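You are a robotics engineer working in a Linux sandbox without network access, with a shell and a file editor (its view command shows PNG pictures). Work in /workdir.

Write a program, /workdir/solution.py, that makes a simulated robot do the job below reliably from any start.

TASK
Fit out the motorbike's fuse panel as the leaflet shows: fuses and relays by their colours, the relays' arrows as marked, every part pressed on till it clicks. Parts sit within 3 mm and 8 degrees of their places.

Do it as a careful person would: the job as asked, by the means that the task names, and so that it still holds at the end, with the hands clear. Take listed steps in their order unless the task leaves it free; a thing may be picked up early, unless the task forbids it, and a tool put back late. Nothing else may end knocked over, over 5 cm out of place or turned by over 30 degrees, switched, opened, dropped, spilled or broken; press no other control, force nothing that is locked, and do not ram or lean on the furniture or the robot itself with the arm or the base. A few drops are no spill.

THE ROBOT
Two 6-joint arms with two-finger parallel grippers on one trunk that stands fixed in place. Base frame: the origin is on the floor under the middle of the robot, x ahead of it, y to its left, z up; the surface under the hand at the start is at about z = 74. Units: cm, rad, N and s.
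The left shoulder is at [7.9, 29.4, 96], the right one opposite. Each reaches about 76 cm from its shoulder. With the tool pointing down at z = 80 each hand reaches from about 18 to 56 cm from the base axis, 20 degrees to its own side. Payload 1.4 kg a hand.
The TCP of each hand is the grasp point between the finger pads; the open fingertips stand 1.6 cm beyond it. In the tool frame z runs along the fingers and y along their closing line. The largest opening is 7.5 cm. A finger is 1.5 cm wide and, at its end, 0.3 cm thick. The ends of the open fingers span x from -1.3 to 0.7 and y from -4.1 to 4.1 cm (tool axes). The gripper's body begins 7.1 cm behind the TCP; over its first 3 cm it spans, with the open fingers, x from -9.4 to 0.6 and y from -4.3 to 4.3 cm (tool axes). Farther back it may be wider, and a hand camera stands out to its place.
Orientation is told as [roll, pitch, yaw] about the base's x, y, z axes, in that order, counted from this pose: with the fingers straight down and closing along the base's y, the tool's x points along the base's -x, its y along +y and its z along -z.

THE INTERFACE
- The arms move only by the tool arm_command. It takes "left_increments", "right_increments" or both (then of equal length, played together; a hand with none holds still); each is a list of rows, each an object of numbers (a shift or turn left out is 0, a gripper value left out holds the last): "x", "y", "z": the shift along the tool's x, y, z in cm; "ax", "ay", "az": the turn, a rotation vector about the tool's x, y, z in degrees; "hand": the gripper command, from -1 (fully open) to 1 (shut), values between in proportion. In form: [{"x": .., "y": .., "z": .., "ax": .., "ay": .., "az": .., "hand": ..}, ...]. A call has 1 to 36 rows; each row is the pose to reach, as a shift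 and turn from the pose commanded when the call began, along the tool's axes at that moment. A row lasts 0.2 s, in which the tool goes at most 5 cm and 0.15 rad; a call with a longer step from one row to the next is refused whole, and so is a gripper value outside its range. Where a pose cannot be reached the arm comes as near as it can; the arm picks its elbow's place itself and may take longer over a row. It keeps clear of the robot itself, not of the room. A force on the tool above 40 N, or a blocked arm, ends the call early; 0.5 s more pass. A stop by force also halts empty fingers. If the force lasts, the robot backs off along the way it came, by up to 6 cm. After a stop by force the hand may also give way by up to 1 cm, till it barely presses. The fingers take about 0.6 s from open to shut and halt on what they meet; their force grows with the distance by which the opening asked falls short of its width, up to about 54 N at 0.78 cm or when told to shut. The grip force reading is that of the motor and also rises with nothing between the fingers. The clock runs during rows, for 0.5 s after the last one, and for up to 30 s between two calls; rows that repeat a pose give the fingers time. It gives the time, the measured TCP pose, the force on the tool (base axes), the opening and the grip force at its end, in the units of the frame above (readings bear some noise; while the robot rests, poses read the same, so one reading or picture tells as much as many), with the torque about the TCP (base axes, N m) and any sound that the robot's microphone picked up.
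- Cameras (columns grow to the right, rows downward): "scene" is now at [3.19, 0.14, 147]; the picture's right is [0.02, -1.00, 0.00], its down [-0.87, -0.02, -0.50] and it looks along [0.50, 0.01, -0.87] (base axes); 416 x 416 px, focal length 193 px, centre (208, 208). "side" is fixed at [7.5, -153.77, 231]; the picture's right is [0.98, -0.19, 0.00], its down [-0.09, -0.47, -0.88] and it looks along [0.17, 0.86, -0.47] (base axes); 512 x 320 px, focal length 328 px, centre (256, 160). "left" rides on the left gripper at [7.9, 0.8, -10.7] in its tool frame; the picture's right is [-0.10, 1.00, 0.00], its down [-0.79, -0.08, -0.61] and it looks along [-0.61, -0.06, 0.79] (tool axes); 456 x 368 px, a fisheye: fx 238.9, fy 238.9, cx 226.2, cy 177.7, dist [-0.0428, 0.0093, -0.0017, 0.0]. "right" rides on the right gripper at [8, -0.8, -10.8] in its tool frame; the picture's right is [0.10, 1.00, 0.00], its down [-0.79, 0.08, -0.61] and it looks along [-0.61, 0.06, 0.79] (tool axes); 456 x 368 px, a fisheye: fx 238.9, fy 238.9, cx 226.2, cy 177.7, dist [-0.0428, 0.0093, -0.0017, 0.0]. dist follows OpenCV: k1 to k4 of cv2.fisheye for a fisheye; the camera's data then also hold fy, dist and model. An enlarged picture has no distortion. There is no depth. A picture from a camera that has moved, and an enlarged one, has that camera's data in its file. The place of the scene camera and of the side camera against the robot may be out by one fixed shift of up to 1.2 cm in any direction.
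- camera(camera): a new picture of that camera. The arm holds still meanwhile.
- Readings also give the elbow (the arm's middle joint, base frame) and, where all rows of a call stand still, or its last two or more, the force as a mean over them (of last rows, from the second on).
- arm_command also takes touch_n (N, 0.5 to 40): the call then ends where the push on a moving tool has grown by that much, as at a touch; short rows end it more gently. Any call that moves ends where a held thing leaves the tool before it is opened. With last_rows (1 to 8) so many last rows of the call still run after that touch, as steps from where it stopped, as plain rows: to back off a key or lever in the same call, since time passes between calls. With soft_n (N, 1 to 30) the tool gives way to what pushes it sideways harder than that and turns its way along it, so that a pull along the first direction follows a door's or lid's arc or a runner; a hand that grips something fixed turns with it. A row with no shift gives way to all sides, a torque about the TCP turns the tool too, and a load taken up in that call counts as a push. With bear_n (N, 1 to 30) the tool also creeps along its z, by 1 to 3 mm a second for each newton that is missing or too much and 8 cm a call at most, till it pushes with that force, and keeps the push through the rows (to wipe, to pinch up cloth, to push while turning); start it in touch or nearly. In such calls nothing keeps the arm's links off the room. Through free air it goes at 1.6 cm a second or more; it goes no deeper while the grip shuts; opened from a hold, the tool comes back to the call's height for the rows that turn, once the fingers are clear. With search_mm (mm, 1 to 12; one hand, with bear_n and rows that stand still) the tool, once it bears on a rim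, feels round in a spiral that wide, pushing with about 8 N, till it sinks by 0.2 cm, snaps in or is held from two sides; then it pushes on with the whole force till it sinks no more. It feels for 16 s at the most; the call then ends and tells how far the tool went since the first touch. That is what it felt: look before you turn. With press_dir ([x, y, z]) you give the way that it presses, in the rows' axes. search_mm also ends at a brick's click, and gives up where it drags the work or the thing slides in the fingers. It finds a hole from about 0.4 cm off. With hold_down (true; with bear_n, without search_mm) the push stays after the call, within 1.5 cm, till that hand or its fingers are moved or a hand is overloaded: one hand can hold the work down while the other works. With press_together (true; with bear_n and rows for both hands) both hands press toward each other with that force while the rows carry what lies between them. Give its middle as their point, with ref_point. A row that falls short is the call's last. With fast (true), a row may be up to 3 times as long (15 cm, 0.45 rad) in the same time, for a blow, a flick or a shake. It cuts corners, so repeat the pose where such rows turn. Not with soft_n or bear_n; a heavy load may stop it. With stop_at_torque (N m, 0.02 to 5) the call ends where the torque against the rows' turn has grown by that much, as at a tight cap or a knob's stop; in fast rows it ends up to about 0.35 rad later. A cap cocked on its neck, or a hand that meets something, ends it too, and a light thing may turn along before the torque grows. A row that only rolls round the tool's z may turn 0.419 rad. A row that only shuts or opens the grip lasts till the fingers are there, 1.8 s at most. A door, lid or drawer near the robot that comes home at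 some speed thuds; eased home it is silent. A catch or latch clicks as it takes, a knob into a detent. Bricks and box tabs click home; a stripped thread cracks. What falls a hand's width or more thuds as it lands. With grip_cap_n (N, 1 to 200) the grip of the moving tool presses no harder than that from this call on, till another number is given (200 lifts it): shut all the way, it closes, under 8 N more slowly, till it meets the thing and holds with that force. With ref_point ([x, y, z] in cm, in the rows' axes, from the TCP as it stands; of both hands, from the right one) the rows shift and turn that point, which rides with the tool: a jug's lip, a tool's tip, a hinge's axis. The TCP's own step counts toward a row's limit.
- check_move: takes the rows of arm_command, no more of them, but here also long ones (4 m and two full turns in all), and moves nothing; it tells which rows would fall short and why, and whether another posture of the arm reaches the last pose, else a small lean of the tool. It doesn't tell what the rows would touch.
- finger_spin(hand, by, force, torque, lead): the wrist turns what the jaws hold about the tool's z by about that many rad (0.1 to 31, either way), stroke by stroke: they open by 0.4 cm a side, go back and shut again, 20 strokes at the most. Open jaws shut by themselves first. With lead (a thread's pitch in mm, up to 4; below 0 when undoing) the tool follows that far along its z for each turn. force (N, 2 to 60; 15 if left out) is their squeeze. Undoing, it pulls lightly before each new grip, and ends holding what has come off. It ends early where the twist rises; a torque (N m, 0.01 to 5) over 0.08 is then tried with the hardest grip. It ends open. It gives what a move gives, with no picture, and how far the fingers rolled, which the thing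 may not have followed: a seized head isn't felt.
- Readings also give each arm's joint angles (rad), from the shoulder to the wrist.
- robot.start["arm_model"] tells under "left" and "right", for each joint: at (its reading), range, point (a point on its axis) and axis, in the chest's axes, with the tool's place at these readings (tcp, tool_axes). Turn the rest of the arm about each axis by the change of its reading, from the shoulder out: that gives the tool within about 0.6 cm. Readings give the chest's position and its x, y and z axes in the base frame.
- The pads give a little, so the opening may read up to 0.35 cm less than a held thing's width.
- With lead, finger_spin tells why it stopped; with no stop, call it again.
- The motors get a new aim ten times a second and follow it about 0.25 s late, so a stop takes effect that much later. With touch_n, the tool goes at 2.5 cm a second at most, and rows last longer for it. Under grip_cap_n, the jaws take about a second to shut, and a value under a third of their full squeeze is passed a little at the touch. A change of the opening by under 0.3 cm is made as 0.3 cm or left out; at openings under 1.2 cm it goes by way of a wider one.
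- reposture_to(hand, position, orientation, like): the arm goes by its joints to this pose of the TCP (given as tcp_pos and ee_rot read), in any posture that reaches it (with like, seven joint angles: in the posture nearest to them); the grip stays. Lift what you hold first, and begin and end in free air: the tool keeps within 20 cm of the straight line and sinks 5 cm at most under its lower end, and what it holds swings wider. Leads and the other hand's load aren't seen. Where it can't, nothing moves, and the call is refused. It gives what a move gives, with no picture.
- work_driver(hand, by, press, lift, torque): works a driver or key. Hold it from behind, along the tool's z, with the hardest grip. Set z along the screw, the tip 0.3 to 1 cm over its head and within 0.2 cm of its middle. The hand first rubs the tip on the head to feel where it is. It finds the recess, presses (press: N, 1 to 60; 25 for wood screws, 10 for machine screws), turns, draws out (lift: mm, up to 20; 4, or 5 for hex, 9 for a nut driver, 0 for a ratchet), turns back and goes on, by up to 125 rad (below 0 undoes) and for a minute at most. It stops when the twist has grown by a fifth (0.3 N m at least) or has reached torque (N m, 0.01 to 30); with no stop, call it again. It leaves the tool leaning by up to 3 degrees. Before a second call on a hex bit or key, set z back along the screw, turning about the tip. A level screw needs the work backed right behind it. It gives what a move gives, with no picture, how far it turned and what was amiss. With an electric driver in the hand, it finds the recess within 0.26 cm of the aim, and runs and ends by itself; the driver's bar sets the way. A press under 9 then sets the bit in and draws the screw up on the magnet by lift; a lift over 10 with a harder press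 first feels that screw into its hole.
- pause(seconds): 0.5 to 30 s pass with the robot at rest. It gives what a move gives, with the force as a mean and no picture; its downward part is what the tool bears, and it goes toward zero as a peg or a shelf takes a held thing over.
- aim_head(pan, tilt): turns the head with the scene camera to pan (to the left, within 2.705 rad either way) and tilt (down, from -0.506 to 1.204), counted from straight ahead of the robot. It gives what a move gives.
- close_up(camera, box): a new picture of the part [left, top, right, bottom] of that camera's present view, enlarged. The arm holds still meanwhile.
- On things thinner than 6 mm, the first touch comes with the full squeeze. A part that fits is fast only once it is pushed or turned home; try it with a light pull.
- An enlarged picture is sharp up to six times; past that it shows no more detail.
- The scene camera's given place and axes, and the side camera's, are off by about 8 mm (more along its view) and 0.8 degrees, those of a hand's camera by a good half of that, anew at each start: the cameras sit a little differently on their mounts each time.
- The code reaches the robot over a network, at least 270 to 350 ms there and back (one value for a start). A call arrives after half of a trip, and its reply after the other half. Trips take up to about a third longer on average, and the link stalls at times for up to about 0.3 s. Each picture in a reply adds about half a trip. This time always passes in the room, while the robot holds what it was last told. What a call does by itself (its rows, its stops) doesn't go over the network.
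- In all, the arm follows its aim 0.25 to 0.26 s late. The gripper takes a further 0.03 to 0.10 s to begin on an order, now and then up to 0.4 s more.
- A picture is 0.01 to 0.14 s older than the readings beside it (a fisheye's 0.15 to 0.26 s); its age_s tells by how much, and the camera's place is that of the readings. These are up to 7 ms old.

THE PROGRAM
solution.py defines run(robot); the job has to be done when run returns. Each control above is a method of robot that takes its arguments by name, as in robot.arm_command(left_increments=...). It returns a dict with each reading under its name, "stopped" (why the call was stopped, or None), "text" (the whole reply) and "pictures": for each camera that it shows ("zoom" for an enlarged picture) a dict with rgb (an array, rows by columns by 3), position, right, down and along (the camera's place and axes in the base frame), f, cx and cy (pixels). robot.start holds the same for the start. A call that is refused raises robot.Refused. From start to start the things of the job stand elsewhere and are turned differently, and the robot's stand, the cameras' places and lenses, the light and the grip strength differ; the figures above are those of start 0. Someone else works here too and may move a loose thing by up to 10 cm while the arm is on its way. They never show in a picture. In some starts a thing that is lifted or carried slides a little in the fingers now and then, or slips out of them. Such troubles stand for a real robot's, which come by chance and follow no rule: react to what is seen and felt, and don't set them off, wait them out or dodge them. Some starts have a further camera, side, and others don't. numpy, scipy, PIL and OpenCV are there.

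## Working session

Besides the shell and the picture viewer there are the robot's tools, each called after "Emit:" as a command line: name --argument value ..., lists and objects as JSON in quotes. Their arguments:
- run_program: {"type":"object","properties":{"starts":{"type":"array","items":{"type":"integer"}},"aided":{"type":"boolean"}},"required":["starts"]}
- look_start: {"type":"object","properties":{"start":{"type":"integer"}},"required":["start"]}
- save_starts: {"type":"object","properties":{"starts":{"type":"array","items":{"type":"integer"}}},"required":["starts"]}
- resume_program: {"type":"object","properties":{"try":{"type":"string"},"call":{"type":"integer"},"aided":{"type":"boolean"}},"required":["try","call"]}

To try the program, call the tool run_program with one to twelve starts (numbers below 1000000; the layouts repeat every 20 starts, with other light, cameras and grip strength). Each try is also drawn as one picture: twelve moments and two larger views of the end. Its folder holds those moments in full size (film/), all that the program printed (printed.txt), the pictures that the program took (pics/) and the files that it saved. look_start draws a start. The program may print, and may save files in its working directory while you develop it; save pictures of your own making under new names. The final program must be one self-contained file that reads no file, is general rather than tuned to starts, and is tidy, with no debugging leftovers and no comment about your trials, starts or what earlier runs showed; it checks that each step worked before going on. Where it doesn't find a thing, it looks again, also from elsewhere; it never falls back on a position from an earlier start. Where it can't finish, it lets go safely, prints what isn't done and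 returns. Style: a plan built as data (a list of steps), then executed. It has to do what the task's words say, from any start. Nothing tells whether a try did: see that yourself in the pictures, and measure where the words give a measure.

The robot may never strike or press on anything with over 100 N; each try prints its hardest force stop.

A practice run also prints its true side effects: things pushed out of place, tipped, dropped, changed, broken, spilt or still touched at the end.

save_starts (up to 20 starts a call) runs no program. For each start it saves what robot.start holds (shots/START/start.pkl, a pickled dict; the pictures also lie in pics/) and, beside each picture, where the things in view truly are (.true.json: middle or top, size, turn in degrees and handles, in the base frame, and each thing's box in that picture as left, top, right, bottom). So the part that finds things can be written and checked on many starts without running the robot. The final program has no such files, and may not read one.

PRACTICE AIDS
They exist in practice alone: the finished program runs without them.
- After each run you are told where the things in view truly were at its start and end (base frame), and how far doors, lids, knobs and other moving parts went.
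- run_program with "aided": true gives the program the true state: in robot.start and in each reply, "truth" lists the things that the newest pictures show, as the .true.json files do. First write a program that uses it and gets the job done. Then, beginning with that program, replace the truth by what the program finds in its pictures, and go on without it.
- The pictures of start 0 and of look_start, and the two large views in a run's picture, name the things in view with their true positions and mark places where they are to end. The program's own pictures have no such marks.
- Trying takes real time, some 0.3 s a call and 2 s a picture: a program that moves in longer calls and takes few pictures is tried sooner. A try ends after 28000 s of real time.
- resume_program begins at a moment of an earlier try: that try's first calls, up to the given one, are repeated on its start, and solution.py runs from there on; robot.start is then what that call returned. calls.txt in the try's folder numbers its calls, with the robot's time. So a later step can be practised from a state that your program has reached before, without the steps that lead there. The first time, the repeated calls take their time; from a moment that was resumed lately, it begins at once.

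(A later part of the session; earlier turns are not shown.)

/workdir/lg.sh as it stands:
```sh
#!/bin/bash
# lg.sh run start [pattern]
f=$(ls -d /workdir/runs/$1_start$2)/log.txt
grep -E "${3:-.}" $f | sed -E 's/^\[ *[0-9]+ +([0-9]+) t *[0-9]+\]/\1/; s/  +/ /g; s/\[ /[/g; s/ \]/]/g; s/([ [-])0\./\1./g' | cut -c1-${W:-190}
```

```bash
cd /workdir && W=200 ./lg.sh 039 44 "." | awk '$1>=590 && $1<=700' | grep -v -E "^[0-9]+ (fixture|identify|leaning|leaflet|arrow)" | cut -c1-200
```

```text
590 press [-.11 -1.36 -.] [-.01 -.12 -.13] .26 [-9.04 -5.21 19.8] .42
591 press [.39 -1.67 -.06] [-.06 -.15 -.18] .28 [-6.66 -1.89 23.09] .42
592 press [.39 -1.67 .06] [-.08 -.17 -.31] .21 [-8.27 -3.47 26.4] .42
593 press [.31 -1.61 -.02] [-.16 -.23 -.42] .12 [-7.67 -2.97 27.29] .42
594 press [.22 -1.49 -.22] [-.29 -.33 -.7] -.12 [-7.07 -4.25 28.9] .42
595 press [.3 -1.39 -.55] [-.32 -.31 -.74] -.18 [-5.87 -3.66 27.9] .42
596 press [.18 -1.27 -.44] [-.36 -.43 -1.11] -.57 [-6.67 -3.56 27.4] .42
597 press [.18 -1.26 -.32] [-.46 -.48 -1.32] -.74 [-6.47 -4.25 29.11] .42
598 STOPPED stopped in row 2 (right hand): the force on the tool passed its limit at 40 N (the readings are from after the stop); the commanded pose is now the measured one
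598 TEXT arm_command heard: snap
600 TEXT arm_command heard: pop
600 eased [2.71 -.26 -3.04 -1.68 -4.8 5.04] [.49 2.1 .49] snap
604 socket right .69 2502 [.24 -.08 .03] [.04 -.21 -.04]
604 check yellow fuse .02 230 [-. .01 .05 -.07 -.01 .16] True
607 spot yellow fuse .6 [-13.43 -1.94 .83]
611 stand fuse stand .58 [.12 .01 -. . . .07]
614 confirm yellow fuse [.55 .64] [-13.33 -1.94 .48] [.02 -.05 1.]
614 chain yellow fuse 1.52 [('left', [.0, .0, -1.0], [.0, 1.0, .0], [-.4, .0, .4])] []
617 look yellow fuse .6 689 .96 [-13.24 -1.88 .38] [-.1 .06 -.1 1.12 .46 .02]
621 look yellow fuse .59 778 .95 [-13.24 -1.89 .36] [.01 . -.02 .75 .19 .3]
628 settled [.02 -.02 -.03 -.21 .08 -.17] [.4 .2 .7]
629 shut left .42 .5 [-.5 .1 1.1]
631 track yellow fuse .55 331 [-.04 -.02 .02 -.92 .19 -.35]
634 track yellow fuse .5 325 [-.02 .02 .04 .49 -.37 -.21]
637 socket left .66 2921 [-.04 .04 .04] [.08 .14 .08]
637 track yellow fuse .57 141 [-.01 -. .01 -.03 -.15 -.06]
638 socket right .68 2115 [-.19 .2 -.01] [-.1 -.3 .12]
638 slid? .42 .43 231 236
638 track yellow fuse .42 231 [.03 -. .04 .04 -1.33 -.21]
638 gauge [-.03 -.07 2.36] True
641 socket left .63 2696 [-.09 .02 .03] [.11 -.08 .03]
641 track yellow fuse .57 137 [-.02 . -.01 .02 .6 -.03]
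642 socket right .61 1821 [-.13 .33 -.09] [.14 -1.08 .05]
642 slid? .43 .43 163 163
642 track yellow fuse .43 163 [-. -. .01 -. .07 -.24]
642 gauge [-.02 .02 .98] True
647 checkpoint hover yellow fuse
647 press [-.13 -.04 -.15] [.07 -.05 .88] .88 [2.91 -.99 -.59] .42
648 press [-.08 -.09 .14] [.02 .03 .77] .77 [2.41 -1.19 -.49] .42
649 press [-.17 -.32 .14] [.05 -.04 .64] .64 [-.4 .4 .3] .42
650 press [-.27 -.56 .03] [.13 -.09 .56] .59 [-.8 -.59 1.6] .42
651 press [-.08 -.09 .02] [.03 -.1 .34] .35 [-2.91 .89 .69] .42
652 press [-.08 .02 .14] [.03 .01 .2] .22 [-.2 -.49 1.3] .42
653 press [-.03 .08 .14] [-.11 .01 -.01] .03 [-2.21 .1 2.09] .42
654 press [.06 .32 .13] [-.09 . -.07] .05 [-2.62 1.12 5.59] .42
655 press [-.16 .18 -.09] [-.14 -.03 -.15] .13 [3.86 -.4 14.41] .42
656 press [-.18 .46 -.09] [-.16 -.01 -.24] .15 [2.14 .42 19.1] .42
657 press [.03 .76 -.1] [-.35 .07 -.39] .1 [3.13 -.95 24.32] .42
658 press [-.1 .98 -.1] [-.38 .04 -.52] .1 [3.7 1.19 30.7] .42
659 press [-.11 1.09 -.1] [-.46 .11 -.68] -.08 [3.51 .69 29.91] .42
660 press [-.16 .97 -.09] [-.52 .13 -.81] -.19 [3.1 1.1 31.3] .42
661 press [-.15 .85 -.09] [-.54 .15 -.86] -.19 [3.6 -.19 33.41] .42
662 press [-.2 .68 -.09] [-.54 .18 -.89] -.17 [3.69 -.57 36.02] .42
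664 eased [.33 .04 -.14 .7 -.14 .1] [1.9 -.6 -.29] 
668 socket left .65 3103 [-.04 -.09 -.11] [.45 -1.02 .02]
668 check yellow fuse .66 237 [.01 -.01 -.76 .13 -1.22 1.15] False
671 socket left .77 3106 [-.02 -.05 .09] [.42 .03 -.23]
673 press [-.12 .16 .04] [-. -.04 1.05] 1.06 [-.8 .4 .6] .0
674 press [.21 -.15 -.19] [-. .02 .87] .91 [-1.01 -.09 2.] .0
675 press [.15 -.16 -.19] [.04 -.01 .68] .68 [-.2 .7 .2] .0
676 press [.15 -.16 -.19] [.03 .01 .53] .55 [.2 .51 .8] .0
677 press [.27 -.14 -.08] [.04 .06 .48] .6 [2.08 -.86 6.11] .0
678 press [.66 -.04 -.07] [.02 .15 .36] .59 [-2.64 .76 11.69] .0
679 press [.6 -.51 -.08] [. .18 .29] .68 [-.75 -2.89 19.32] .0
680 press [.82 -.02 -.07] [-.1 .22 .14] .64 [-2.07 -2.86 25.11] .0
681 press [.97 .16 -.17] [-.29 .29 -.14] .43 [-2.48 -2.34 28.41] .0
682 press [1.15 .07 -.06] [-.34 .36 -.24] .36 [-2.08 -3.33 29.61] .0
683 press [1.05 . -.06] [-.37 .35 -.36] .31 [-.89 -2.3 33.71] .0
684 press [.96 -.23 .05] [-.39 .37 -.4] .35 [-1.7 -3.78 37.62] .0
686 eased [.56 .12 -.54 -1.58 1.86 .76] [1.9 -.88 1.71] 
689 socket left .78 2817 [-. .03 .08] [.28 .13 -.06]
689 check yellow fuse .52 275 [-.17 .02 .12 .26 -3.33 .83] False
692 spot yellow fuse .71 [-3.78 -.26 4.72]
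698 confirm yellow fuse [.84 .84] [-3.82 -.26 4.9] [-.04 1. -.]
698 chain yellow fuse 8.79 [('left', [.0, 1.0, -.1], [1.0, .0, .0], [.0, .2, .4]), ('right', [-.6, .0, -.8], [.0, -1.0, .0], [-.2, .0, .8])] [1.7]
698 chain yellow fuse 8.45 [('left', [.0, 1.0, .0], [-1.0, .0, .0], [.0, .2, 1.0]), ('right', [-.7, .0, .7], [.0, -1.0, .0], [-1.1, .0, -.3]), ('left', [-.1, .0, -1.0], [.0, 1.0, .0], [-.4, .0, .9])] 
```

```bash
cd /workdir && W=200 ./lg.sh 039 44 "." | awk '$1>=520 && $1<=590' | grep -v -E "^[0-9]+ (fixture|identify|leaning|leaflet|arrow)" | cut -c1-200; cat picsat.py; cat mont.py | head -20
```

```text
520 confirm yellow fuse [.87 .86] [-4.03 27.31 .57] [. 1. .03]
520 chain yellow fuse 6.35 [('left', [.0, 1.0, .0], [1.0, .0, .0], [.0, .3, .3]), ('right', [-.6, .0, -.8], [.0, -1.0, .0], [-.2, .0, .8])] [1.2]
523 look yellow fuse .85 1008 1.0 [-3.96 27.45 .58] [.08 -. .14 .29 .2 .27]
526 look yellow fuse .81 1188 .99 [-3.97 27.48 .59] [-.01 -.01 .03 .32 .05 .36]
535 settled [-.05 -.05 .13 .16 .26 .08] [-2.7 .5 6.]
536 shut left 1.74 1.87 [-.3 .4 4.9]
538 track yellow fuse .79 834 [.01 .07 .11 -.5 .21 -.01]
538 chain yellow fuse 5.28 [('left', [.0, 1.0, .1], [1.0, .0, .0], [-.0, .4, .2]), ('right', [.6, .0, -.8], [.0, 1.0, .0], [.3, .0, .7])] [1.2]
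540 track yellow fuse .72 838 [. -.01 .01 .12 .26 .26]
543 tips .73 1139 [.22 .46 -.26 .18 .81 .01]
544 slid? .5 .48 491 494
544 track yellow fuse .5 491 [-.14 .46 -.29 .84 .18 -1.21]
546 tips .65 1197 [-.08 .1 .03 -.34 .25 .39]
547 track yellow fuse .58 452 [-.03 .22 -.13 -3.27 -.04 -.36]
549 tips .61 1208 [-.03 .03 .01 -.16 .15 .12]
550 track yellow fuse .56 463 [. -. .04 .71 .14 -.55]
557 settled [-.02 .02 -.04 -.42 .04 .1] [-.7 -1.7 -1.2]
558 shut right .42 .5 [-1. -.6 .5]
561 track yellow fuse .6 506 [-.01 -. .18 .04 .01 -.35]
565 track yellow fuse .74 499 [-.02 -.01 .01 -.15 -.03 -.32]
568 socket right .71 2445 [.42 -.16 -.01] [.03 -.56 -.08]
568 track yellow fuse .74 197 [-.01 -. .01 -.13 -.11 -.06]
569 socket left .69 3841 [-.09 -.02 .15] [.53 -. .13]
569 track yellow fuse .78 237 [.04 .01 -.04 .01 .06 .36]
569 gauge [-.45 -.05 2.1] True
575 socket right .71 2329 [.4 -.2 .11] [-. -.36 -.22]
575 track yellow fuse .74 180 [-.02 -. .02 -.11 .18 -.08]
576 socket left .66 3578 [-.07 -.04 .13] [.57 -.22 .26]
576 track yellow fuse .62 202 [-.02 . .01 .02 .21 .28]
576 gauge [-.03 -.04 .97] True
581 checkpoint hover yellow fuse
581 press [-.06 -.09 -.05] [-.03 -.03 .8] .8 [.7 1.2 -.6] .42
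582 press [-.11 -.14 -.08] [-.03 .01 .79] .8 [-.59 -3. .62] .42
583 press [-.06 -.15 -.16] [.08 .05 .52] .52 [-1.29 -1.81 -.49] .42
584 press [.01 -.38 -.19] [.13 -.03 .39] .46 [.18 3.82 3.78] .42
585 press [-.18 -.67 -.33] [.12 -.03 .34] .44 [1.07 4.93 5.27] .42
586 press [-.38 -.42 -.12] [.11 -.05 .23] .38 [-5.31 -4.97 7.61] .42
587 press [-.18 -.95 .02] [.07 -.06 .15] .38 [-2.14 .96 11.59] .42
588 press [-.3 -.77 -.15] [.06 -.08 .05] .32 [-6.02 -5.04 13.41] .42
589 press [.04 -1.07 .1] [.03 -.11 -.06] .32 [-5.36 .09 18.98] .42
590 press [-.11 -1.36 -.] [-.01 -.12 -.13] .26 [-9.04 -5.21 19.8] .42
"""picsat.py RUN START call tagregex n : names of the last n pictures logged up to that call (pictures and log lines pair up by order)"""
import sys,re,glob
def pics(run,s,call,tag,n):
    d='/workdir/runs/%s_start%s'%(run,s); out=[]
    for t in tag.split('|'):
        fs=sorted(glob.glob(d+'/d*_%s.jpg'%t)); k=sum(1 for l in open(d+'/log.txt') if (m:=re.match(r'\[ *\d+ +(\d+) t *\d+\] %s '%t,l)) and int(m[1])<=int(call))
        out+=fs[:k]
    return sorted(out)[-int(n):]
if __name__=='__main__': print(' '.join(pics(*sys.argv[1:])))
import sys,cv2,numpy as np
def mont(files,out,cols=2,scale=2):
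    ims=[cv2.imread(f) if isinstance(f,str) else f for f in files]
    ims=[cv2.resize(i,None,fx=scale,fy=scale,interpolation=cv2.INTER_CUBIC) for i in ims]
    h=max(i.shape[0] for i in ims); w=max(i.shape[1] for i in ims)
    rows=(len(ims)+cols-1)//cols
    M=np.zeros((rows*h,cols*w,3),np.uint8)
    for k,i in enumerate(ims):
        r,c=divmod(k,cols); M[r*h:r*h+i.shape[0],c*w:c*w+i.shape[1]]=i
        if isinstance(files[k],str): cv2.putText(M,'/'.join(files[k].split('/')[-3::2])[-28:],(c*w+2,r*h+12),0,0.45,(0,255,255),1)
    cv2.imwrite(out,M)
if __name__=='__main__':
    mont(sys.argv[4:],sys.argv[1],int(sys.argv[2]),float(sys.argv[3]))
```

```bash
cd /workdir && cat src/d_models.py
```

```text
# ---------------------------------------------------------------- the panel, the parts and the gripper

PLATE, TOP = 0.82, 3.64
RELAY_Y = {'white': 7.03, 'blue': 0.41}
FUSE_Y = {'yellow': 0.64, 'green': 3.04, 'red': 5.44, 'blue': 7.84}
FLASHER_AT, IGNITION_AT, BLOCK_AT = (3.61, -6.39, TOP), (-3.6, -6.41, TOP), (-3.605, 4.235, TOP)
BLOCK_HEIGHT = 0.806


def panel_shape():
    solids = [prism(SQUARE * (7.77, 11.7), 0, PLATE, 'dark', weight=0.5),
              prism(SQUARE * (6.45, 9.97), PLATE, TOP, 'dark', weight=0.3),
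              prism(SQUARE * (1.385, 5.106), 0, BLOCK_HEIGHT, 'grey', BLOCK_AT),
              box((9.0, -8.8, 0.8), (2.2, 3.2, 1.6), 'white', weight=0),
              box((8.9, -4.7, 0.8), (1.3, 5.0, 1.6), 'dark', weight=0),
              box((7.7, -2.2, 1.1), (2.5, 1.5, 2.2), 'dark', weight=0)]
    solids += [prism(circle(0.55, 6), PLATE, PLATE + 0.4, 'dark', (x, y, 0), weight=0) for x, y in SQUARE * (6.9, 10.8)]
    for colour, y in RELAY_Y.items():
        solids += collar(SQUARE * 1.753, SQUARE * 1.466, 1.25, colour, (3.6, y, TOP))
        solids.append(prism([(0.63, 0), (1.55, -0.58), (1.55, 0.58)], 0, 0.01, 'white', (0, y, TOP)))
    solids += collar(circle(1.84, 20), circle(1.64, 20), 1.36, 'grey', FLASHER_AT)
    solids += collar(SQUARE * (0.944, 1.642), SQUARE * (0.694, 1.369), 1.25, 'red', IGNITION_AT)
    for colour, y in FUSE_Y.items():
        solids.append(box((-1.366, y, TOP), (0.72, 1.62, 0.02), colour))
        solids.append(box((BLOCK_AT[0], y, TOP + BLOCK_HEIGHT), (1.74, 0.38, 0.01), 'black'))
    return Shape(solids)


def blade(at, axes, width, length, paint):
    w = width / 2
    outline = [(-w, 0), (-w, 0.13 - length), (0.13 - w, -length), (w - 0.13, -length), (w, 0.13 - length), (w, 0)]
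    return prism(outline, -0.04, 0.04, paint, at, axes, weight=0.7)


def relay_shape(colour):
    blades = [((0.85, 0, 0), 'yzx'), ((-0.815, 0, 0), 'xzy'), ((0, 0.85, 0), 'xzy'), ((0, -0.85, 0), 'xzy')]
    return Shape([box((0, 0, 1.65), (2.8, 2.8, 2.7), colour, radius=0.08),
                  box((0, 0, 0.15), (2.86, 2.86, 0.3), 'black'),
                  prism(ARROW, 3.0, 3.01, 'white' if colour == 'blue' else 'black')]
                 + [blade(at, axes, 0.635, 1.12, 'brass') for at, axes in blades])


def fuse_shape(colour):
    return Shape([box((0, 0, 0.54), (1.85, 0.5, 1.08), colour, radius=0.04),
                  box((0, 0, 1.165), (1.91, 0.54, 0.17), colour, radius=0.03)]
                 + [blade((x, 0, 0), 'xzy', 0.52, 0.65, 'metal') for x in (-0.467, 0.467)])


def flasher_shape():
    rings = [level(circle(r), z) for r, z in ((1.4, 0), (1.5, 0.1), (1.5, 3.3), (1.2, 3.6))]
    return Shape([loft(rings[i], rings[i + 1], 'metal') for i in (1, 0, 2)]
                 + [box((0, 0, 3.6), (0.2, 2.0, 0.02), 'black', weight=2)]
                 + [blade((0, y, 0), 'xzy', 0.63, 1.1, 'brass') for y in (-0.5, 0.5)])


def ignition_shape():
    return Shape([box((0, 0, 1.8), (2.42, 5.6, 3.6), 'red', radius=0.15),
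                  box((0, 0, -0.61), (1.22, 2.64, 1.22), 'white', radius=0.08)]
                 + [box((x, 0, 1.86), (0.02, 4.44, 1.83), 'white') for x in (-1.21, 1.21)])


def lid_shape():
    return Shape([box((0, 0, 1.2), (3.45, 10.9, 2.4), 'metal', weight=0.6)]
                 + [box((x, 0, 2.4), (0.9, 3.0, 0.02), 'grey', weight=2) for x in (-1.2, 1.2)])


ARROW = np.array([(-0.85, 0), (0.5, -0.9), (0.5, 0.9)])
PANEL = panel_shape()
STAND = Shape([box((0, 0, 1.25), (14, 6, 2.5), 'wood')])
LEAFLET = Shape([loft(*(level(SQUARE * (0.25, 21.5) + (0.25 + 0.554 * z, 0), z) for z in (0, 27.4)), 'hidden')])

# What else stands around the panel: its shape, and the middle and radius of the region in which to look for it.
FIXTURES = {'board': (Shape([box((0, 0, 0.6), (20, 18, 1.2), 'wood'), box((0, 0, 3.9), (19, 16.4, 5.4), 'hidden', weight=0)]),
                      (14.5, 36), 8),
            'fuse stand': (Shape([box((0, 0, 1), (4.4, 17, 2), 'wood'), box((0, 0, 2.62), (1.9, 0.54, 1.25), 'orange')]),
                           (-14.3, 11.6), 11),
            'relay stand': (STAND, (0, 18), 11),
            'flasher stand': (STAND, (0, -18), 11)}

# A finger's sections along the tool's z: z, x from, x to, and its inner and outer face beyond half the opening.
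FINGER = np.array([(1.59, -0.682, 0.526, 0.005, 0.298), (-1.053, -2.956, 0.594, 0.076, 0.726),
                   (-3.94, -5.464, 0.628, 0.258, 1.908), (-6.2, -9.4, 0.65, 0.26, 2.15)])
TIP = FINGER[0, 0]


def fingers_shape(width, play=0.0):
    """The fingers at an opening, or the room that they sweep as each opens by play."""
    solids = []
    for side in (1, -1):
        rings = np.array([[(x, side * (width / 2 + y), z) for x, y in ((a, i), (b, i), (b, o + play), (a, o + play))]
                          for z, a, b, i, o in FINGER])
        root = rings[2:] + np.array([(-0.3, -0.1, 0.3), (0.1, -0.1, 0.3), (0.1, 0.1, 0.3), (-0.3, 0.1, 0.3)]) * (1, side, 1)
        solids += [loft(*rings[k:k + 2], 'dark', radius=0.04) for k in (0, 1)] + [loft(*root, 'hidden', weight=0)]
    return Shape(solids)


def finger_section(z):
    return (np.interp(-z, -FINGER[:, 0], FINGER[:, k]) for k in range(1, 5))


def hand_balls(width, play=0.0, spare=0.0):
    """Rows of x, y, z and radius that stand for the gripper: points on its fingers and balls in its body."""
    levels = TIP - np.array([0, 0.25, 0.5, 0.8, 1.1, 1.5, 2, 2.6, 3.3, 4, 4.7, 5.4, 6.5, 7.6])
    points = [(x, side * (width / 2 + y), z, 0) for z, a, b, inner, outer in zip(levels, *finger_section(levels))
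              for side in (1, -1) for y, count in ((inner, 2 + (z == TIP)), (outer + play, 3 + (z < -1)))
              for x in np.linspace(a, b, count)]
    return np.vstack([points, WRIST_BALLS + (0, 0, 0, spare)])


WRIST = Shape([box((-4.35, 0, -8.5), (10.3, 10, 4), 'hidden'), box((9.1, 0, -12.3), (3.2, 4.6, 3.2), 'hidden'),
               prism(circle(3.2, 8), -20, -10, 'hidden', (-4.4, 0, 0)), box((3.5, 0, -13.5), (10, 3, 2), 'hidden')])
WRIST_BALLS = np.array([(x, y, z, 1.2) for x in np.linspace(-8.5, -0.2, 4) for y in (-4, -1.3, 1.3, 4) for z in (-7.5, -9.6)]
                       + [(-4.4, 0, z, 3.4) for z in (-12.5, -16.6)] + [(x, 0, -13.5, 1.5) for x in (1, 3.5, 6)]
                       + [(9.1, y, -12.3, 1.9) for y in (-0.9, 0.9)])
```

```bash
cd /workdir && python3 mont.py /tmp/m.png 4 0.8 $(python3 picsat.py 039 44 576 "track" 2) $(python3 picsat.py 039 44 604 "check" 1) $(python3 picsat.py 039 44 642 "track" 2) $(python3 picsat.py 039 44 689 "check" 2) $(python3 picsat.py 039 44 698 "confirm" 1)
```

```text
(no output)
```

View /tmp/m.png

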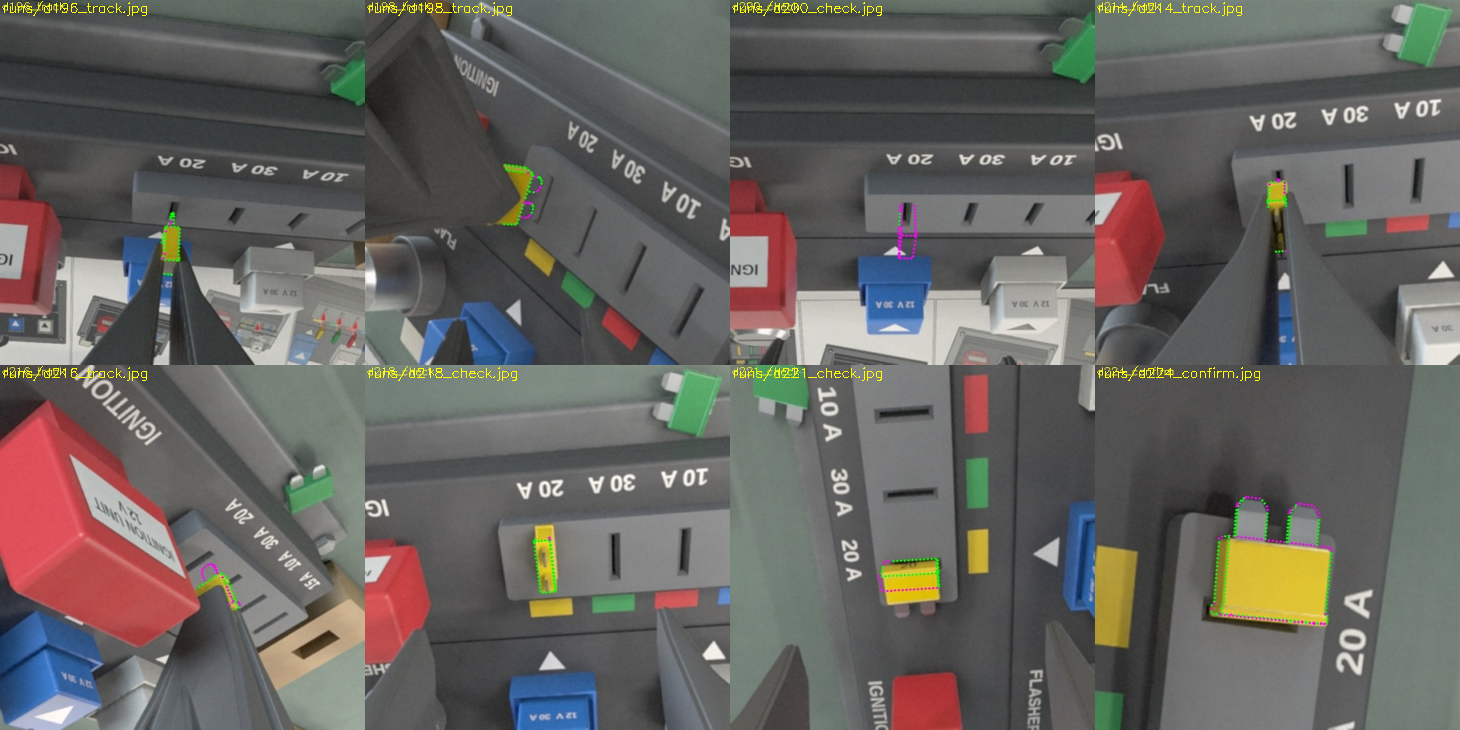

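```bash
cd /workdir && sed -n '596,603p' runs/039_start44/calls.txt | cut -c1-400; echo; W=200 ./lg.sh 039 48 "." | awk '$1>=545 && $1<=745' | grep -E "^[0-9]+ (TROUBLE|press|eased|STOP|TEXT|gauge|chain|settled|shut|check|confirm|resting|spot|look )" | cut -c1-220
```

```text
596 1168.2 s arm_command
597 1169.4 s arm_command
598 1170.8 s arm_command
599 1173.4 s arm_command
600 1175.0 s arm_command
601 1176.2 s arm_command
602 1178.7 s arm_command
603 1179.9 s arm_command

548 settled [.02 -.04 -.02 .25 -.11 .02] [-.3 .1 1.8]
549 shut right .41 .5 [-.7 -.2 2.3]
553 chain yellow fuse 4.1 [('right', [.2, .0, 1.0], [.0, 1.0, .0], [1.1, .0, .4]), ('left', [.1, .0, -1.0], [.0, 1.0, .0], [-1.1, .0, .8])] [1.4]
562 TROUBLE the yellow fuse has slid in the right hand
565 chain yellow fuse inf [] []
565 chain yellow fuse inf [] []
565 chain yellow fuse 4.1 [('right', [.0, .1, 1.0], [1.0, .0, .0], [.0, .0, .8]), ('left', [-.2, .0, -1.0], [.0, -1.0, .0], [.2, -.0, .8])] [2.0]
565 resting yellow fuse [4.73] [. -. -1. -18.85 -1.46 1.25] .0
581 confirm yellow fuse [.62 .62] [-18.59 -1.06 .47] [-.01 .07 1.]
581 chain yellow fuse 2.24 [('left', [.1, .0, -1.0], [.0, 1.0, .0], [-.3, .0, .4])] []
584 look yellow fuse .62 650 .97 [-18.46 -1.12 .46] [.13 .05 -.01 1.43 .41 1.23]
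589 look yellow fuse .63 774 .96 [-18.47 -1.19 .36] [.03 -.06 -.1 .65 -.22 .3]
595 settled [-.14 .01 .04 -.07 -.13 -.03] [-2. 1.1 .3]
596 shut left .41 .5 [-2. 1.8 .8]
605 gauge [-.01 . 2.22] True
610 gauge [.01 -. .9] True
611 checkpoint hover yellow fuse
611 press [-.35 .11 .19] [.05 -.04 .96] .96 [1.41 -.78 -.5] .41
612 press [-.23 .22 .22] [-.09 .04 .76] .76 [3.81 -.95 .09] .41
613 press [-.03 -.19 -.07] [.16 -.05 .82] .83 [1.09 1.21 .59] .41
614 press [.08 -.02 .02] [-.02 .09 .47] .47 [1.81 -.68 .39] .41
615 press [.08 -.13 -.1] [.01 .03 .38] .38 [-4.43 1.94 -.38] .41
616 press [-.03 -.19 -.07] [.08 .03 .26] .28 [-.19 -.4 1.1] .41
617 press [.02 -.07 -.22] [-.01 -.07 -.03] -.02 [1.4 -.18 .49] .41
618 press [-.03 -.18 -.13] [.02 -.04 -.11] -.02 [3.24 -1.35 4.59] .41
619 press [.03 .1 .01] [.06 .05 -.15] -.04 [-.68 .4 5.7] .41
620 press [.03 .1 .01] [.04 .11 -.26] -.01 [2.55 -.15 12.49] .41
621 press [.15 .21 .04] [.02 .1 -.38] -.05 [-4.75 1.46 16.52] .41
622 press [-.04 -.3 -.01] [-.03 .1 -.45] .02 [-1.61 .81 23.41] .41
623 press [-.15 -.52 .01] [-.06 .11 -.56] -.01 [-4.51 2.18 27.52] .41
624 press [-.03 -.12 -.01] [-.26 .26 -.96] -.38 [-3.8 1.59 28.81] .41
625 press [-.03 -.29 -.01] [-.4 .25 -1.1] -.5 [-2.29 1.01 29.61] .41
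626 press [-.03 -.29 -.01] [-.4 .32 -1.25] -.62 [-2.97 -.09 31.11] .41
627 press [-.02 .05 -.01] [-.41 .31 -1.29] -.63 [-4.38 1.19 32.92] .41
628 press [-.15 -.28 -.16] [-.46 .25 -1.35] -.63 [-1.56 .43 35.61] .41
629 press [-.04 -.52 -.13] [-.4 .22 -1.49] -.78 [-6.88 2.16 35.63] .41
630 STOPPED stopped in row 2 (left hand): the force on the tool passed its limit at 41 N (the readings are from after the stop); the commanded pose is now the measured one
632 eased [-.03 .17 .35 .68 -2.47 .04] [1.86 -1.26 9.89] 
633 TROUBLE the left hand does not get away
642 gauge [.03 .07 2.57] True
645 gauge [.05 -.01 1.09] True
651 checkpoint hover yellow fuse
651 press [.11 .3 -.08] [-.12 .03 .83] .83 [2.01 -.68 -.31] .41
652 press [.1 .13 -.08] [-.13 .02 .61] .61 [.29 .7 .2] .41
653 press [.1 .13 -.08] [-.07 -.04 .48] .5 [-2.92 1.86 .91] .41
654 press [.09 .02 -.08] [.01 -.04 .3] .31 [-2.8 .47 .41] .41
655 press [.04 -.04 -.1] [.08 -.09 .17] .17 [-.01 .5 .2] .41
656 press [-.08 -.2 .09] [.07 .08 -.04] .08 [1.84 -.87 5.99] .41
657 press [.04 -.09 .13] [.06 .08 -.12] .04 [-3.99 2.16 8.01] .41
658 press [-.08 -.2 .09] [.01 .11 -.22] .1 [-1.43 -.2 16.01] .41
659 press [-.08 -.37 -.02] [-.02 .06 -.32] .09 [-1.13 1.21 20.5] .41
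660 press [-.2 -.47 .05] [-.02 .18 -.42] .09 [-3.11 .8 25.11] .41
661 press [.1 .02 .03] [-.12 .14 -.62] -.05 [-5.1 1.68 28.52] .41
662 press [-.02 -.08 -.12] [-.3 .18 -.89] -.32 [-3.3 1. 28.21] .41
663 press [-.02 -.08 -.12] [-.41 .21 -1.08] -.5 [-4.59 .98 28.62] .41
664 press [-.02 -.25 -.01] [-.44 .28 -1.18] -.54 [-4.29 1.69 32.02] .41
665 press [-.2 -.64 -.06] [-.49 .27 -1.23] -.54 [-4.38 1.89 34.22] .41
666 press [-.2 -.64 -.06] [-.52 .27 -1.27] -.54 [-3.46 .91 36.51] .41
668 eased [-.03 -. -.08 .83 -2.31 -.11] [-3.11 1.06 .61] 
672 check yellow fuse .6 296 [-.01 -.08 -.09 1.37 .59 1.97] False
680 press [-.05 -.03 .18] [.01 -.03 .96] .96 [-.8 -.01 -.5] .0
681 press [-.05 -.03 .18] [.03 -.03 .93] .93 [.7 -.09 .1] .0
682 press [-.05 -.03 .18] [.04 -.03 .83] .83 [1.41 -.78 .3] .0
683 press [.07 .02 .23] [-.05 .08 .51] .51 [1.53 -2.28 .3] .0
684 press [-.18 -.36 -.12] [.15 -.07 .47] .48 [-4.53 2.24 .42] .0
685 press [-.18 -.36 -.12] [.15 -.02 .4] .46 [.23 -1.09 3.] .0
686 press [-.07 -.37 -.13] [.13 -.04 .33] .46 [-4.09 1.36 6.21] .0
687 press [.09 -.77 -.08] [.1 .02 .23] .5 [2.17 -1.35 13.39] .0
688 press [.22 -.38 -.02] [.13 .07 .16] .47 [-3.75 .67 15.21] .0
689 press [.33 -.55 -.] [.07 .08 .06] .48 [-.3 -.87 20.8] .0
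690 press [.33 -.44 -.01] [.07 .13 -.07] .42 [-4.4 -.12 24.42] .0
691 press [.63 -.17 .06] [-.14 .19 -.37] .18 [-4.5 .88 27.52] .0
692 press [.45 -.44 .1] [-.25 .28 -.74] -.18 [-4.27 -1.11 28.12] .0
693 press [.45 -.44 .1] [-.26 .28 -.8] -.22 [-5.47 -.43 29.22] .0
694 press [.32 -.83 .03] [-.31 .26 -.84] -.18 [-2.25 -.68 33.01] .0
695 STOPPED stopped in row 1 (left hand): the force on the tool passed its limit at 56 N (the readings are from after the stop); the commanded pose is now the measured one
697 eased [.02 .31 -.34 -2.16 -.18 .14] [-1.51 .68 -.89] 
700 check yellow fuse .0 173 [. . . . . .] False
703 spot yellow fuse .12 None
703 spot yellow fuse .12 None
706 spot yellow fuse .64 [3.56 9.43 4.5]
709 TROUBLE the yellow fuse is not where it was seen
712 spot yellow fuse .12 None
712 spot yellow fuse .12 None
715 spot yellow fuse .61 [2.09 11.82 1.1]
722 confirm yellow fuse [.01 .] [-.04 14.04 .72] [.9 -.02 -.43]
725 confirm yellow fuse [. . .] [-.05 14.22 .52] [.9 -.02 -.43]
725 TROUBLE the yellow fuse is not where it was seen
728 spot yellow fuse .12 None
728 spot yellow fuse .12 None
731 spot yellow fuse .55 [3.67 16.67 3.5]
734 TROUBLE the yellow fuse is not where it was seen
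735 TEXT arm_command heard: thud, thud
737 spot yellow fuse .12 None
737 spot yellow fuse .12 None
740 spot yellow fuse .26 [22.89 26.79 1.16]
743 TROUBLE the yellow fuse is not where it was seen
```

```bash
cd /workdir && A=$(python3 picsat.py 039 48 581 "confirm" 1); B=$(python3 picsat.py 039 44 614 "confirm" 1);C=$(python3 picsat.py 039 44 850 "confirm" 1); echo $A $B $C; ls runs/039_start48 | grep -B4 -A3 $(basename $A); python3 mont.py /tmp/m.png 4 0.8 $(python3 picsat.py 039 48 589 "confirm|look" 3) $(python3 picsat.py 039 48 610 "track" 1) $(python3 picsat.py 039 44 621 "confirm|look" 3) $C; cat src/c_vision.py
```

```text
/workdir/runs/039_start48/d187_confirm.jpg /workdir/runs/039_start44/d204_confirm.jpg /workdir/runs/039_start44/d270_confirm.jpg
d185_examine.jpg
d185_examine.pkl
d186_neighbours.jpg
d186_neighbours.pkl
d187_confirm.jpg
d187_confirm.pkl
d188_look.jpg
d188_look.pkl
# ---------------------------------------------------------------- fitting shapes to pictures

GRAZING = 0.3  # faces seen at a smaller cosine mirror the light instead of showing their colour


def chroma(rgb):
    r, g, b = rgb[..., 0], rgb[..., 1], rgb[..., 2]
    return np.stack([r - g, (r + g) / 2 - b], -1) / (r + g + b + 25)[..., None]


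def likeness(rgb, paint):
    """How much colours look like a paint that has a hue."""
    c = chroma(rgb)
    strength = (c * HUE[paint]).sum(-1)
    return smooth(strength, 0.02, 0.12) * smooth(strength / (norm(c, axis=-1) + 1e-6), 0.7, 0.9)


def rate(inside, outside, step, inner, outer):
    """How well a step between two colours fits an edge between two paints, from 0 to 1."""
    rating = step ** 2 / (step ** 2 + (5 + 0.045 * (inside + outside).mean(-1)) ** 2)
    glare = (inner == PAINT['glare']) | (outer == PAINT['glare'])
    for paint, own, other in ((inner, inside, outside), (outer, outside, inside)):
        hue = HUE[paint]
        stronger = smooth(((chroma(own) - chroma(other)) * hue).sum(-1), 0, 0.08)
        vivid = likeness(own, paint) * np.where((inner != outer) & ~glare, stronger, 1)
        plain = 1 - 0.9 * smooth(norm(chroma(own), axis=-1), 0.14, 0.3)
        rating = rating * np.where(hue.any(-1), vivid, np.where((paint > 0) & (paint != PAINT['glare']), plain, 1))
    sign = np.sign(RANK[inner] - RANK[outer]) * (RANK[inner] * RANK[outer] > 0)
    return rating * np.where(sign * (inside - outside).sum(-1) < 0, 0.1, 1)


class View:
    """An undistorted picture, its camera's pose, and the things that may hide others in it."""

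    def __init__(self, picture, camera, gains=1.0):
        self.rgb = cv2.GaussianBlur((picture['rgb'] * gains).astype(np.float32), (0, 0), 0.7)
        self.f, self.c = picture['f'], np.array([picture['cx'], picture['cy']]) - 0.5
        self.camera, self.screens = camera, []
        self.size = np.array(self.rgb.shape[1::-1])

    def but(self, **changes):
        other = copy.copy(self)
        vars(other).update(changes)
        return other

    def seen_from(self, T):
        """The same view with its poses told in another frame."""
        M = inv(T)
        return self.but(camera=M @ self.camera, screens=[(shape, M @ S) for shape, S in self.screens])

    def pixel(self, X):
        return X[..., :2] / np.maximum(X[..., 2:], 1e-3) * self.f + self.c

    def project(self, X):
        return self.pixel(apply(inv(self.camera), X))

    def ray(self, u):
        return unit(np.concatenate([(u - self.c) / self.f, np.ones(np.shape(u)[:-1] + (1,))], -1))

    def scale(self, X):
        return self.f / apply(inv(self.camera), X)[2]

    def sample(self, u):
        u = u.astype(np.float32).reshape(len(u), -1, 2)
        return cv2.remap(self.rgb, u[..., 0], u[..., 1], cv2.INTER_LINEAR, borderMode=cv2.BORDER_REPLICATE)

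    def crop(self, X, half, size):
        """The part within half (cm) of a point, as a square picture of that size."""
        scale = size / (2 * half * self.scale(X))
        corner = self.project(X) - (size - 1) / 2 / scale
        rgb = cv2.GaussianBlur(self.rgb, (0, 0), 0.35 / scale) if scale < 0.7 else self.rgb
        rgb = cv2.warpAffine(rgb, np.c_[np.eye(2), -corner] * scale, (size, size), borderMode=cv2.BORDER_REPLICATE)
        return self.but(rgb=rgb, f=self.f * scale, c=(self.c - corner) * scale, size=np.array([size, size]))

    def hidden(self, u, depth):
        return blocked(self.camera[:3, 3], self.ray(u) @ self.camera[:3, :3].T, depth, self.screens)

    def patches(self, shape, T, count=48):
        """Colour, solid and place of the shape's visible surface at a grid of pixels."""
        M = inv(T) @ self.camera
        u = np.clip(self.project(apply(T, shape.points)), 0, self.size - 1)
        u = np.stack(np.meshgrid(*np.linspace(u.min(0), u.max(0), count).T), -1).reshape(-1, 2)
        rays = self.ray(u) @ M[:3, :3].T
        depth, solid, normal = shape.cast(M[:3, 3], rays)
        seen = ((normal * rays).sum(1) < -GRAZING) & ~self.hidden(u, depth - 0.05)
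        return self.sample(u)[seen, 0], solid[seen], M[:3, 3] + rays[seen] * depth[seen, None]


class Outline:
    """Points on those edges of a shape that a view should show."""

    def __init__(self, view, s, T, spacing):
        M = inv(view.camera) @ T
        eye = inv(M)[:3, 3]
        f1, f2 = (((eye - s.a) * n).sum(1) > 0 for n in (s.n1, s.n2))
        A, B = apply(M, s.a), apply(M, s.b)
        length = np.minimum(norm(view.pixel(A) - view.pixel(B), axis=1), 3000)
        bend = (s.n1 * s.n2).sum(1)
        use = ((f1 != f2) | (f1 & (bend < 0.8))) & (length > 1.5) & (np.minimum(A[:, 2], B[:, 2]) > 1)
        count = np.where(use & (s.weight[s.owner] > 0), np.ceil(length / spacing), 0).astype(int)
        e = np.repeat(np.arange(len(count)), count)
        t = (np.arange(len(e)) - np.repeat(np.cumsum(count) - count, count) + 0.5) / count[e]
        X = s.a[e] + t[:, None] * (s.b - s.a)[e]
        along, outward = unit(s.b - s.a)[e], (s.n1 + s.n2)[e]
        side = unit(np.cross(along, X - eye))
        side *= np.where((side * outward).sum(1) < 0, -1, 1)[:, None]
        rounding = np.where((f1 != f2)[e, None], side, unit(outward)) - outward / (1.01 + bend)[e, None]
        u, depth = view.pixel(apply(M, X)), norm(X - eye, axis=1)
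        n = unit(view.pixel(apply(M, X + 0.01 * along)) - u) @ [[0, 1], [-1, 0]]
        n *= np.where(((view.pixel(apply(M, X + 0.01 * side)) - u) * n).sum(1) < 0, -1, 1)[:, None]
        keep = np.flatnonzero(((u > 3) & (u < view.size - 4)).all(1))
        keep = keep[s.cast(eye, unit(X[keep] - eye))[0] > depth[keep] - 0.03]
        for pixels in (-4, 4):
            keep = keep[~view.hidden(u[keep] + pixels * n[keep], depth[keep] - 0.02)]
        (_, k0, m0), (_, k1, m1) = (s.cast(eye, view.ray(u[keep] + k * n[keep]) @ M[:3, :3]) for k in (-1.2, 1.2))
        p0, p1 = (np.where(k < 0, 0, s.paint[k]) for k in (k0, k1))
        real = ((p0 != p1) | ((m0 * m1).sum(1) < 0.8)) & (p0 != PAINT['hidden']) & (p1 != PAINT['hidden'])
        p0, p1 = (np.where(HUE[p].any(1) & (np.abs((m * unit(X[keep] - eye)).sum(1)) < GRAZING), PAINT['glare'], p)
                  for p, m in ((p0, m0), (p1, m1)))
        keep = keep[real]
        self.view, self.n, self.inner, self.outer = view, n[keep], p0[real], p1[real]
        self.X = (X + s.radius[s.owner[e], None] * rounding)[keep]
        self.u = view.pixel(apply(M, self.X))
        share = np.minimum(length / np.maximum(count, 1) / spacing, 1) * s.weight[s.owner]
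        self.weight = share[e[keep]] * np.where((self.inner == self.outer) | (self.inner == PAINT['glare']), 0.4, 1)

    def measure(self, reach):
        """Rate every offset along the normals as the place of the edge."""
        line = self.u[:, None] + np.arange(-reach - 3, reach + 4.0)[:, None] * self.n[:, None]
        tangent = (self.n @ [[0, 1], [-1, 0]])[:, None]
        rgb = sum(self.view.sample(line + k * tangent) for k in (-1.5, 0, 1.5)) / 3
        step = norm(rgb[:, 2:] - rgb[:, :-2], axis=2)
        before, here, after = step[:, 1:-3], step[:, 2:-2], step[:, 3:-1]
        fraction = np.clip((after - before) / (2 * (2 * here - before - after) + 1e-6), -0.5, 0.5)
        self.offsets = np.arange(-reach, reach + 1.0) + fraction
        inside, outside = (rgb[:, :-6] + rgb[:, 1:-5]) / 2, (rgb[:, 5:-1] + rgb[:, 6:]) / 2
        peak = (here >= before) & (here > after) & ((line > 1) & (line < self.view.size - 2)).all(2)[:, 3:-3]
        self.rating = peak * rate(inside, outside, here, self.inner[:, None], self.outer[:, None])

    def match(self, moved, blur):
        """Where each edge lies if it is expected so many pixels on, how sure that is, and its best rating."""
        w = self.rating * np.exp(-0.5 * ((self.offsets - moved[:, None]) / blur) ** 2)
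        total = w.sum(1)
        return (w * self.offsets).sum(1) / (total + 1e-9), total / (total + 0.25), w.max(1)

    def slopes(self, T):
        """How far the points have moved along their normals at a pose, and how that changes with the pose."""
        M = inv(self.view.camera) @ T
        X = apply(M, self.X)
        g = self.view.f / X[:, 2:] * np.c_[self.n, -(self.n * X[:, :2]).sum(1) / X[:, 2]] @ M[:3, :3]
        return ((self.view.pixel(X) - self.u) * self.n).sum(1), np.c_[g, np.cross(self.X, g)]


class Fit:
    """The pose of a shape that best explains the edges in a view, given a prior pose with its covariance."""

    def __init__(self, view, shape, prior, cov, reach, start=None, spacing=7):
        T, info = prior if start is None else start, inv(cov)
        self.T, self.info, self.score, self.length = prior, info, 0.0, 0.0
        for r in [r for r in (reach, reach / 2.2) if r > 6] + [6, 4]:
            o = Outline(view, shape, T, spacing)
            if len(o.u) < 4:
                return
            o.measure(int(r * 1.3) + 1)
            for blur in np.geomspace(r / 1.7, max(r / 4.5, 1.0), 6):
                moved, J = o.slopes(T)
                place, sure, _ = o.match(moved, blur)
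                w = sure * o.weight * spacing / 14 / blur ** 2
                H = info + (J.T * w) @ J
                T = T @ twist(1.25 * np.linalg.solve(H, info @ untwist(inv(T) @ prior) + J.T @ (w * (place - moved))))
        self.T, self.info, self.length = T, H, o.weight.sum() * spacing
        self.score = o.match(o.slopes(T)[0], 1.5)[2] @ o.weight * spacing / (self.length + 20)

    @property
    def evidence(self):
        """The length of the edges that were found, less some of that of those that were not."""
        return (self.score - 0.3) * self.length


def best_fit(view, shape, prior, cov, radius, **more):
    """A fit that starts from several places across the line of sight, up to a radius (cm) from the prior."""
    pixels = radius * view.scale(apply(prior, shape.middle))
    starts = [(0, 0), *circle(0.65 * radius, 6)] if pixels > 16 else [(0, 0)]
    reach = min(max(pixels, 8), 14 + pixels / 5)
    fits = [Fit(view, shape, prior, cov, reach, shift(view.camera[:3, :2] @ s) @ prior, **more) for s in starts]
    return max(fits, key=lambda fit: fit.score)


def candidates(view, shape, poses, radius, count, pixels=56):
    """The best of some poses that share about one place, with their scores, each slid to where it fits."""
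    half = 1.15 * shape.span + radius
    size = int(half * pixels / shape.span)
    small = view.crop(apply(poses[0], shape.middle), half, size)
    slide = int(radius * size / half / 2)
    grid = np.mgrid[:size, :size][::-1].transpose(1, 2, 0)
    ways, maps, found = circle(1, 16), {}, []

    def evidence(inner, outer, way):
        if (inner, outer, way) not in maps:
            a, b, c, d = (small.sample(grid + k * ways[way]) for k in (-2, -1, 1, 2))
            step = norm(c - b, axis=-1)
            across = norm(small.sample(grid + ways[way - 4]) - small.sample(grid - ways[way - 4]), axis=-1)
            m = (rate(a, d, 0.7 * step, inner, outer) * smooth(step / (across + 1), 1.0, 2.2)).astype(np.float32)
            m = 0.4 * m + 0.4 * cv2.dilate(m, np.ones((3, 3))) + 0.2 * cv2.dilate(m, np.ones((5, 5)))
            maps[inner, outer, way] = np.pad(m, slide)
        return maps[inner, outer, way]

    for T in poses:
        o = Outline(small, shape, T, 4)
        way = np.round(np.arctan2(o.n[:, 1], o.n[:, 0]) * 8 / np.pi).astype(int) % 16
        total = np.zeros((2 * slide + 1, 2 * slide + 1), np.float32)
        for (x, y), w, *edge in zip(np.round(o.u).astype(int), o.weight, o.inner, o.outer, way):
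            total += w * evidence(*edge)[y:y + 2 * slide + 1, x:x + 2 * slide + 1]
        y, x = np.unravel_index(total.argmax(), total.shape)
        X = apply(inv(small.camera) @ T, shape.middle)
        old, new = (small.camera[:3, :3] @ small.ray(small.pixel(X) + d) for d in ((0, 0), (x - slide, y - slide)))
        moved = norm(X) * (new * old[2] / new[2] - old) if old[2] < -0.3 else norm(X) * (new - old)
        found.append((total.max() / (o.weight.sum() + 15), shift(moved) @ T))
    return sorted(found, key=lambda f: -f[0])[:count]


def agreement(view, shape, T):
    """How well the colours inside a shape's outline at a pose are its own, from 0 to 1."""
    rgb, solid, _ = view.patches(shape, T)
    paint, main = shape.paint[solid], shape.paint[0]
    rgb, paint = rgb[paint != PAINT['hidden']], paint[paint != PAINT['hidden']]
    if len(rgb) < 20 or main in VIVID and VIVID[np.argmax(HUE[VIVID] @ chroma(rgb[paint == main]).sum(0))] != main:
        return 0.0
    light = smooth(rgb.mean(1), 45, 90)
    plain = 1 - smooth(norm(chroma(rgb), axis=1), 0.1, 0.22)
    plain *= np.select([paint == PAINT['black'], paint == PAINT['white']], [1 - light, light], 1)
    return np.average(np.where(HUE[paint].any(1), likeness(rgb, paint), plain), weights=np.bincount(paint)[paint] ** -0.5)


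def recognise(view, shape, guesses, doubt):
    """The score and pose of the best fit that starts from one of some candidates."""
    fits = [Fit(view, shape, T, doubt, min(0.3 * shape.span, 1.0) * view.scale(apply(T, shape.middle)))
            for _, T in guesses]
    return max([(fit.score * agreement(view, shape, fit.T), fit.T) for fit in fits], key=lambda f: f[0], default=(0, None))


class Belief:
    """A pose with its covariance."""

    def __init__(self, T, cov):
        self.T, self.cov = T, cov

    def moved(self, left=np.eye(4), right=np.eye(4), more=0.0):
        A = adjoint(inv(right))
        return Belief(left @ self.T @ right, A @ self.cov @ A.T + more)

    def inverse(self):
        A = adjoint(self.T)
        return Belief(inv(self.T), A @ self.cov @ A.T)

    def after(self, view, shape, radius, cm=0.02, degrees=0.3, start=None):
        """The belief once a view is taken in whose camera may be out by so much, and how well the shape fitted."""
        middle = apply(self.T, shape.middle)
        sight = middle - view.camera[:3, 3]
        axes = Rotation.align_vectors([sight @ self.T[:3, :3]], [EZ])[0].as_matrix()
        depth = np.hypot(cm, norm(sight) * (0.02 if shape.paint[0] == PAINT['metal'] else 0.012) / np.sqrt(shape.span))
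        S = self.cov + spread((cm, cm, depth), degrees, pose(axes, shape.middle))
        fit = best_fit(view, shape, self.T, S, radius) if start is None else Fit(view, shape, self.T, S, 12, start)
        K = self.cov @ inv(S)
        return Belief(self.T @ twist(K @ untwist(inv(self.T) @ fit.T)), self.cov - K @ (S - inv(fit.info)) @ K.T), fit


def consensus(views, shape, T):
    """How well one pose near T can explain all of some views, and the belief that they give together."""
    centre = shift(shape.middle)
    belief = Belief(T, spread(0.6, 5, centre))
    for k, view in enumerate(views):
        belief = belief.after(view, shape, 0.7 if k else 0.2, 0.08)[0]
    scores = [recognise(view, shape, [(0, belief.T)], spread(0.08, 0.6, centre))[0] for view in views]
    return np.mean(scores), belief
```

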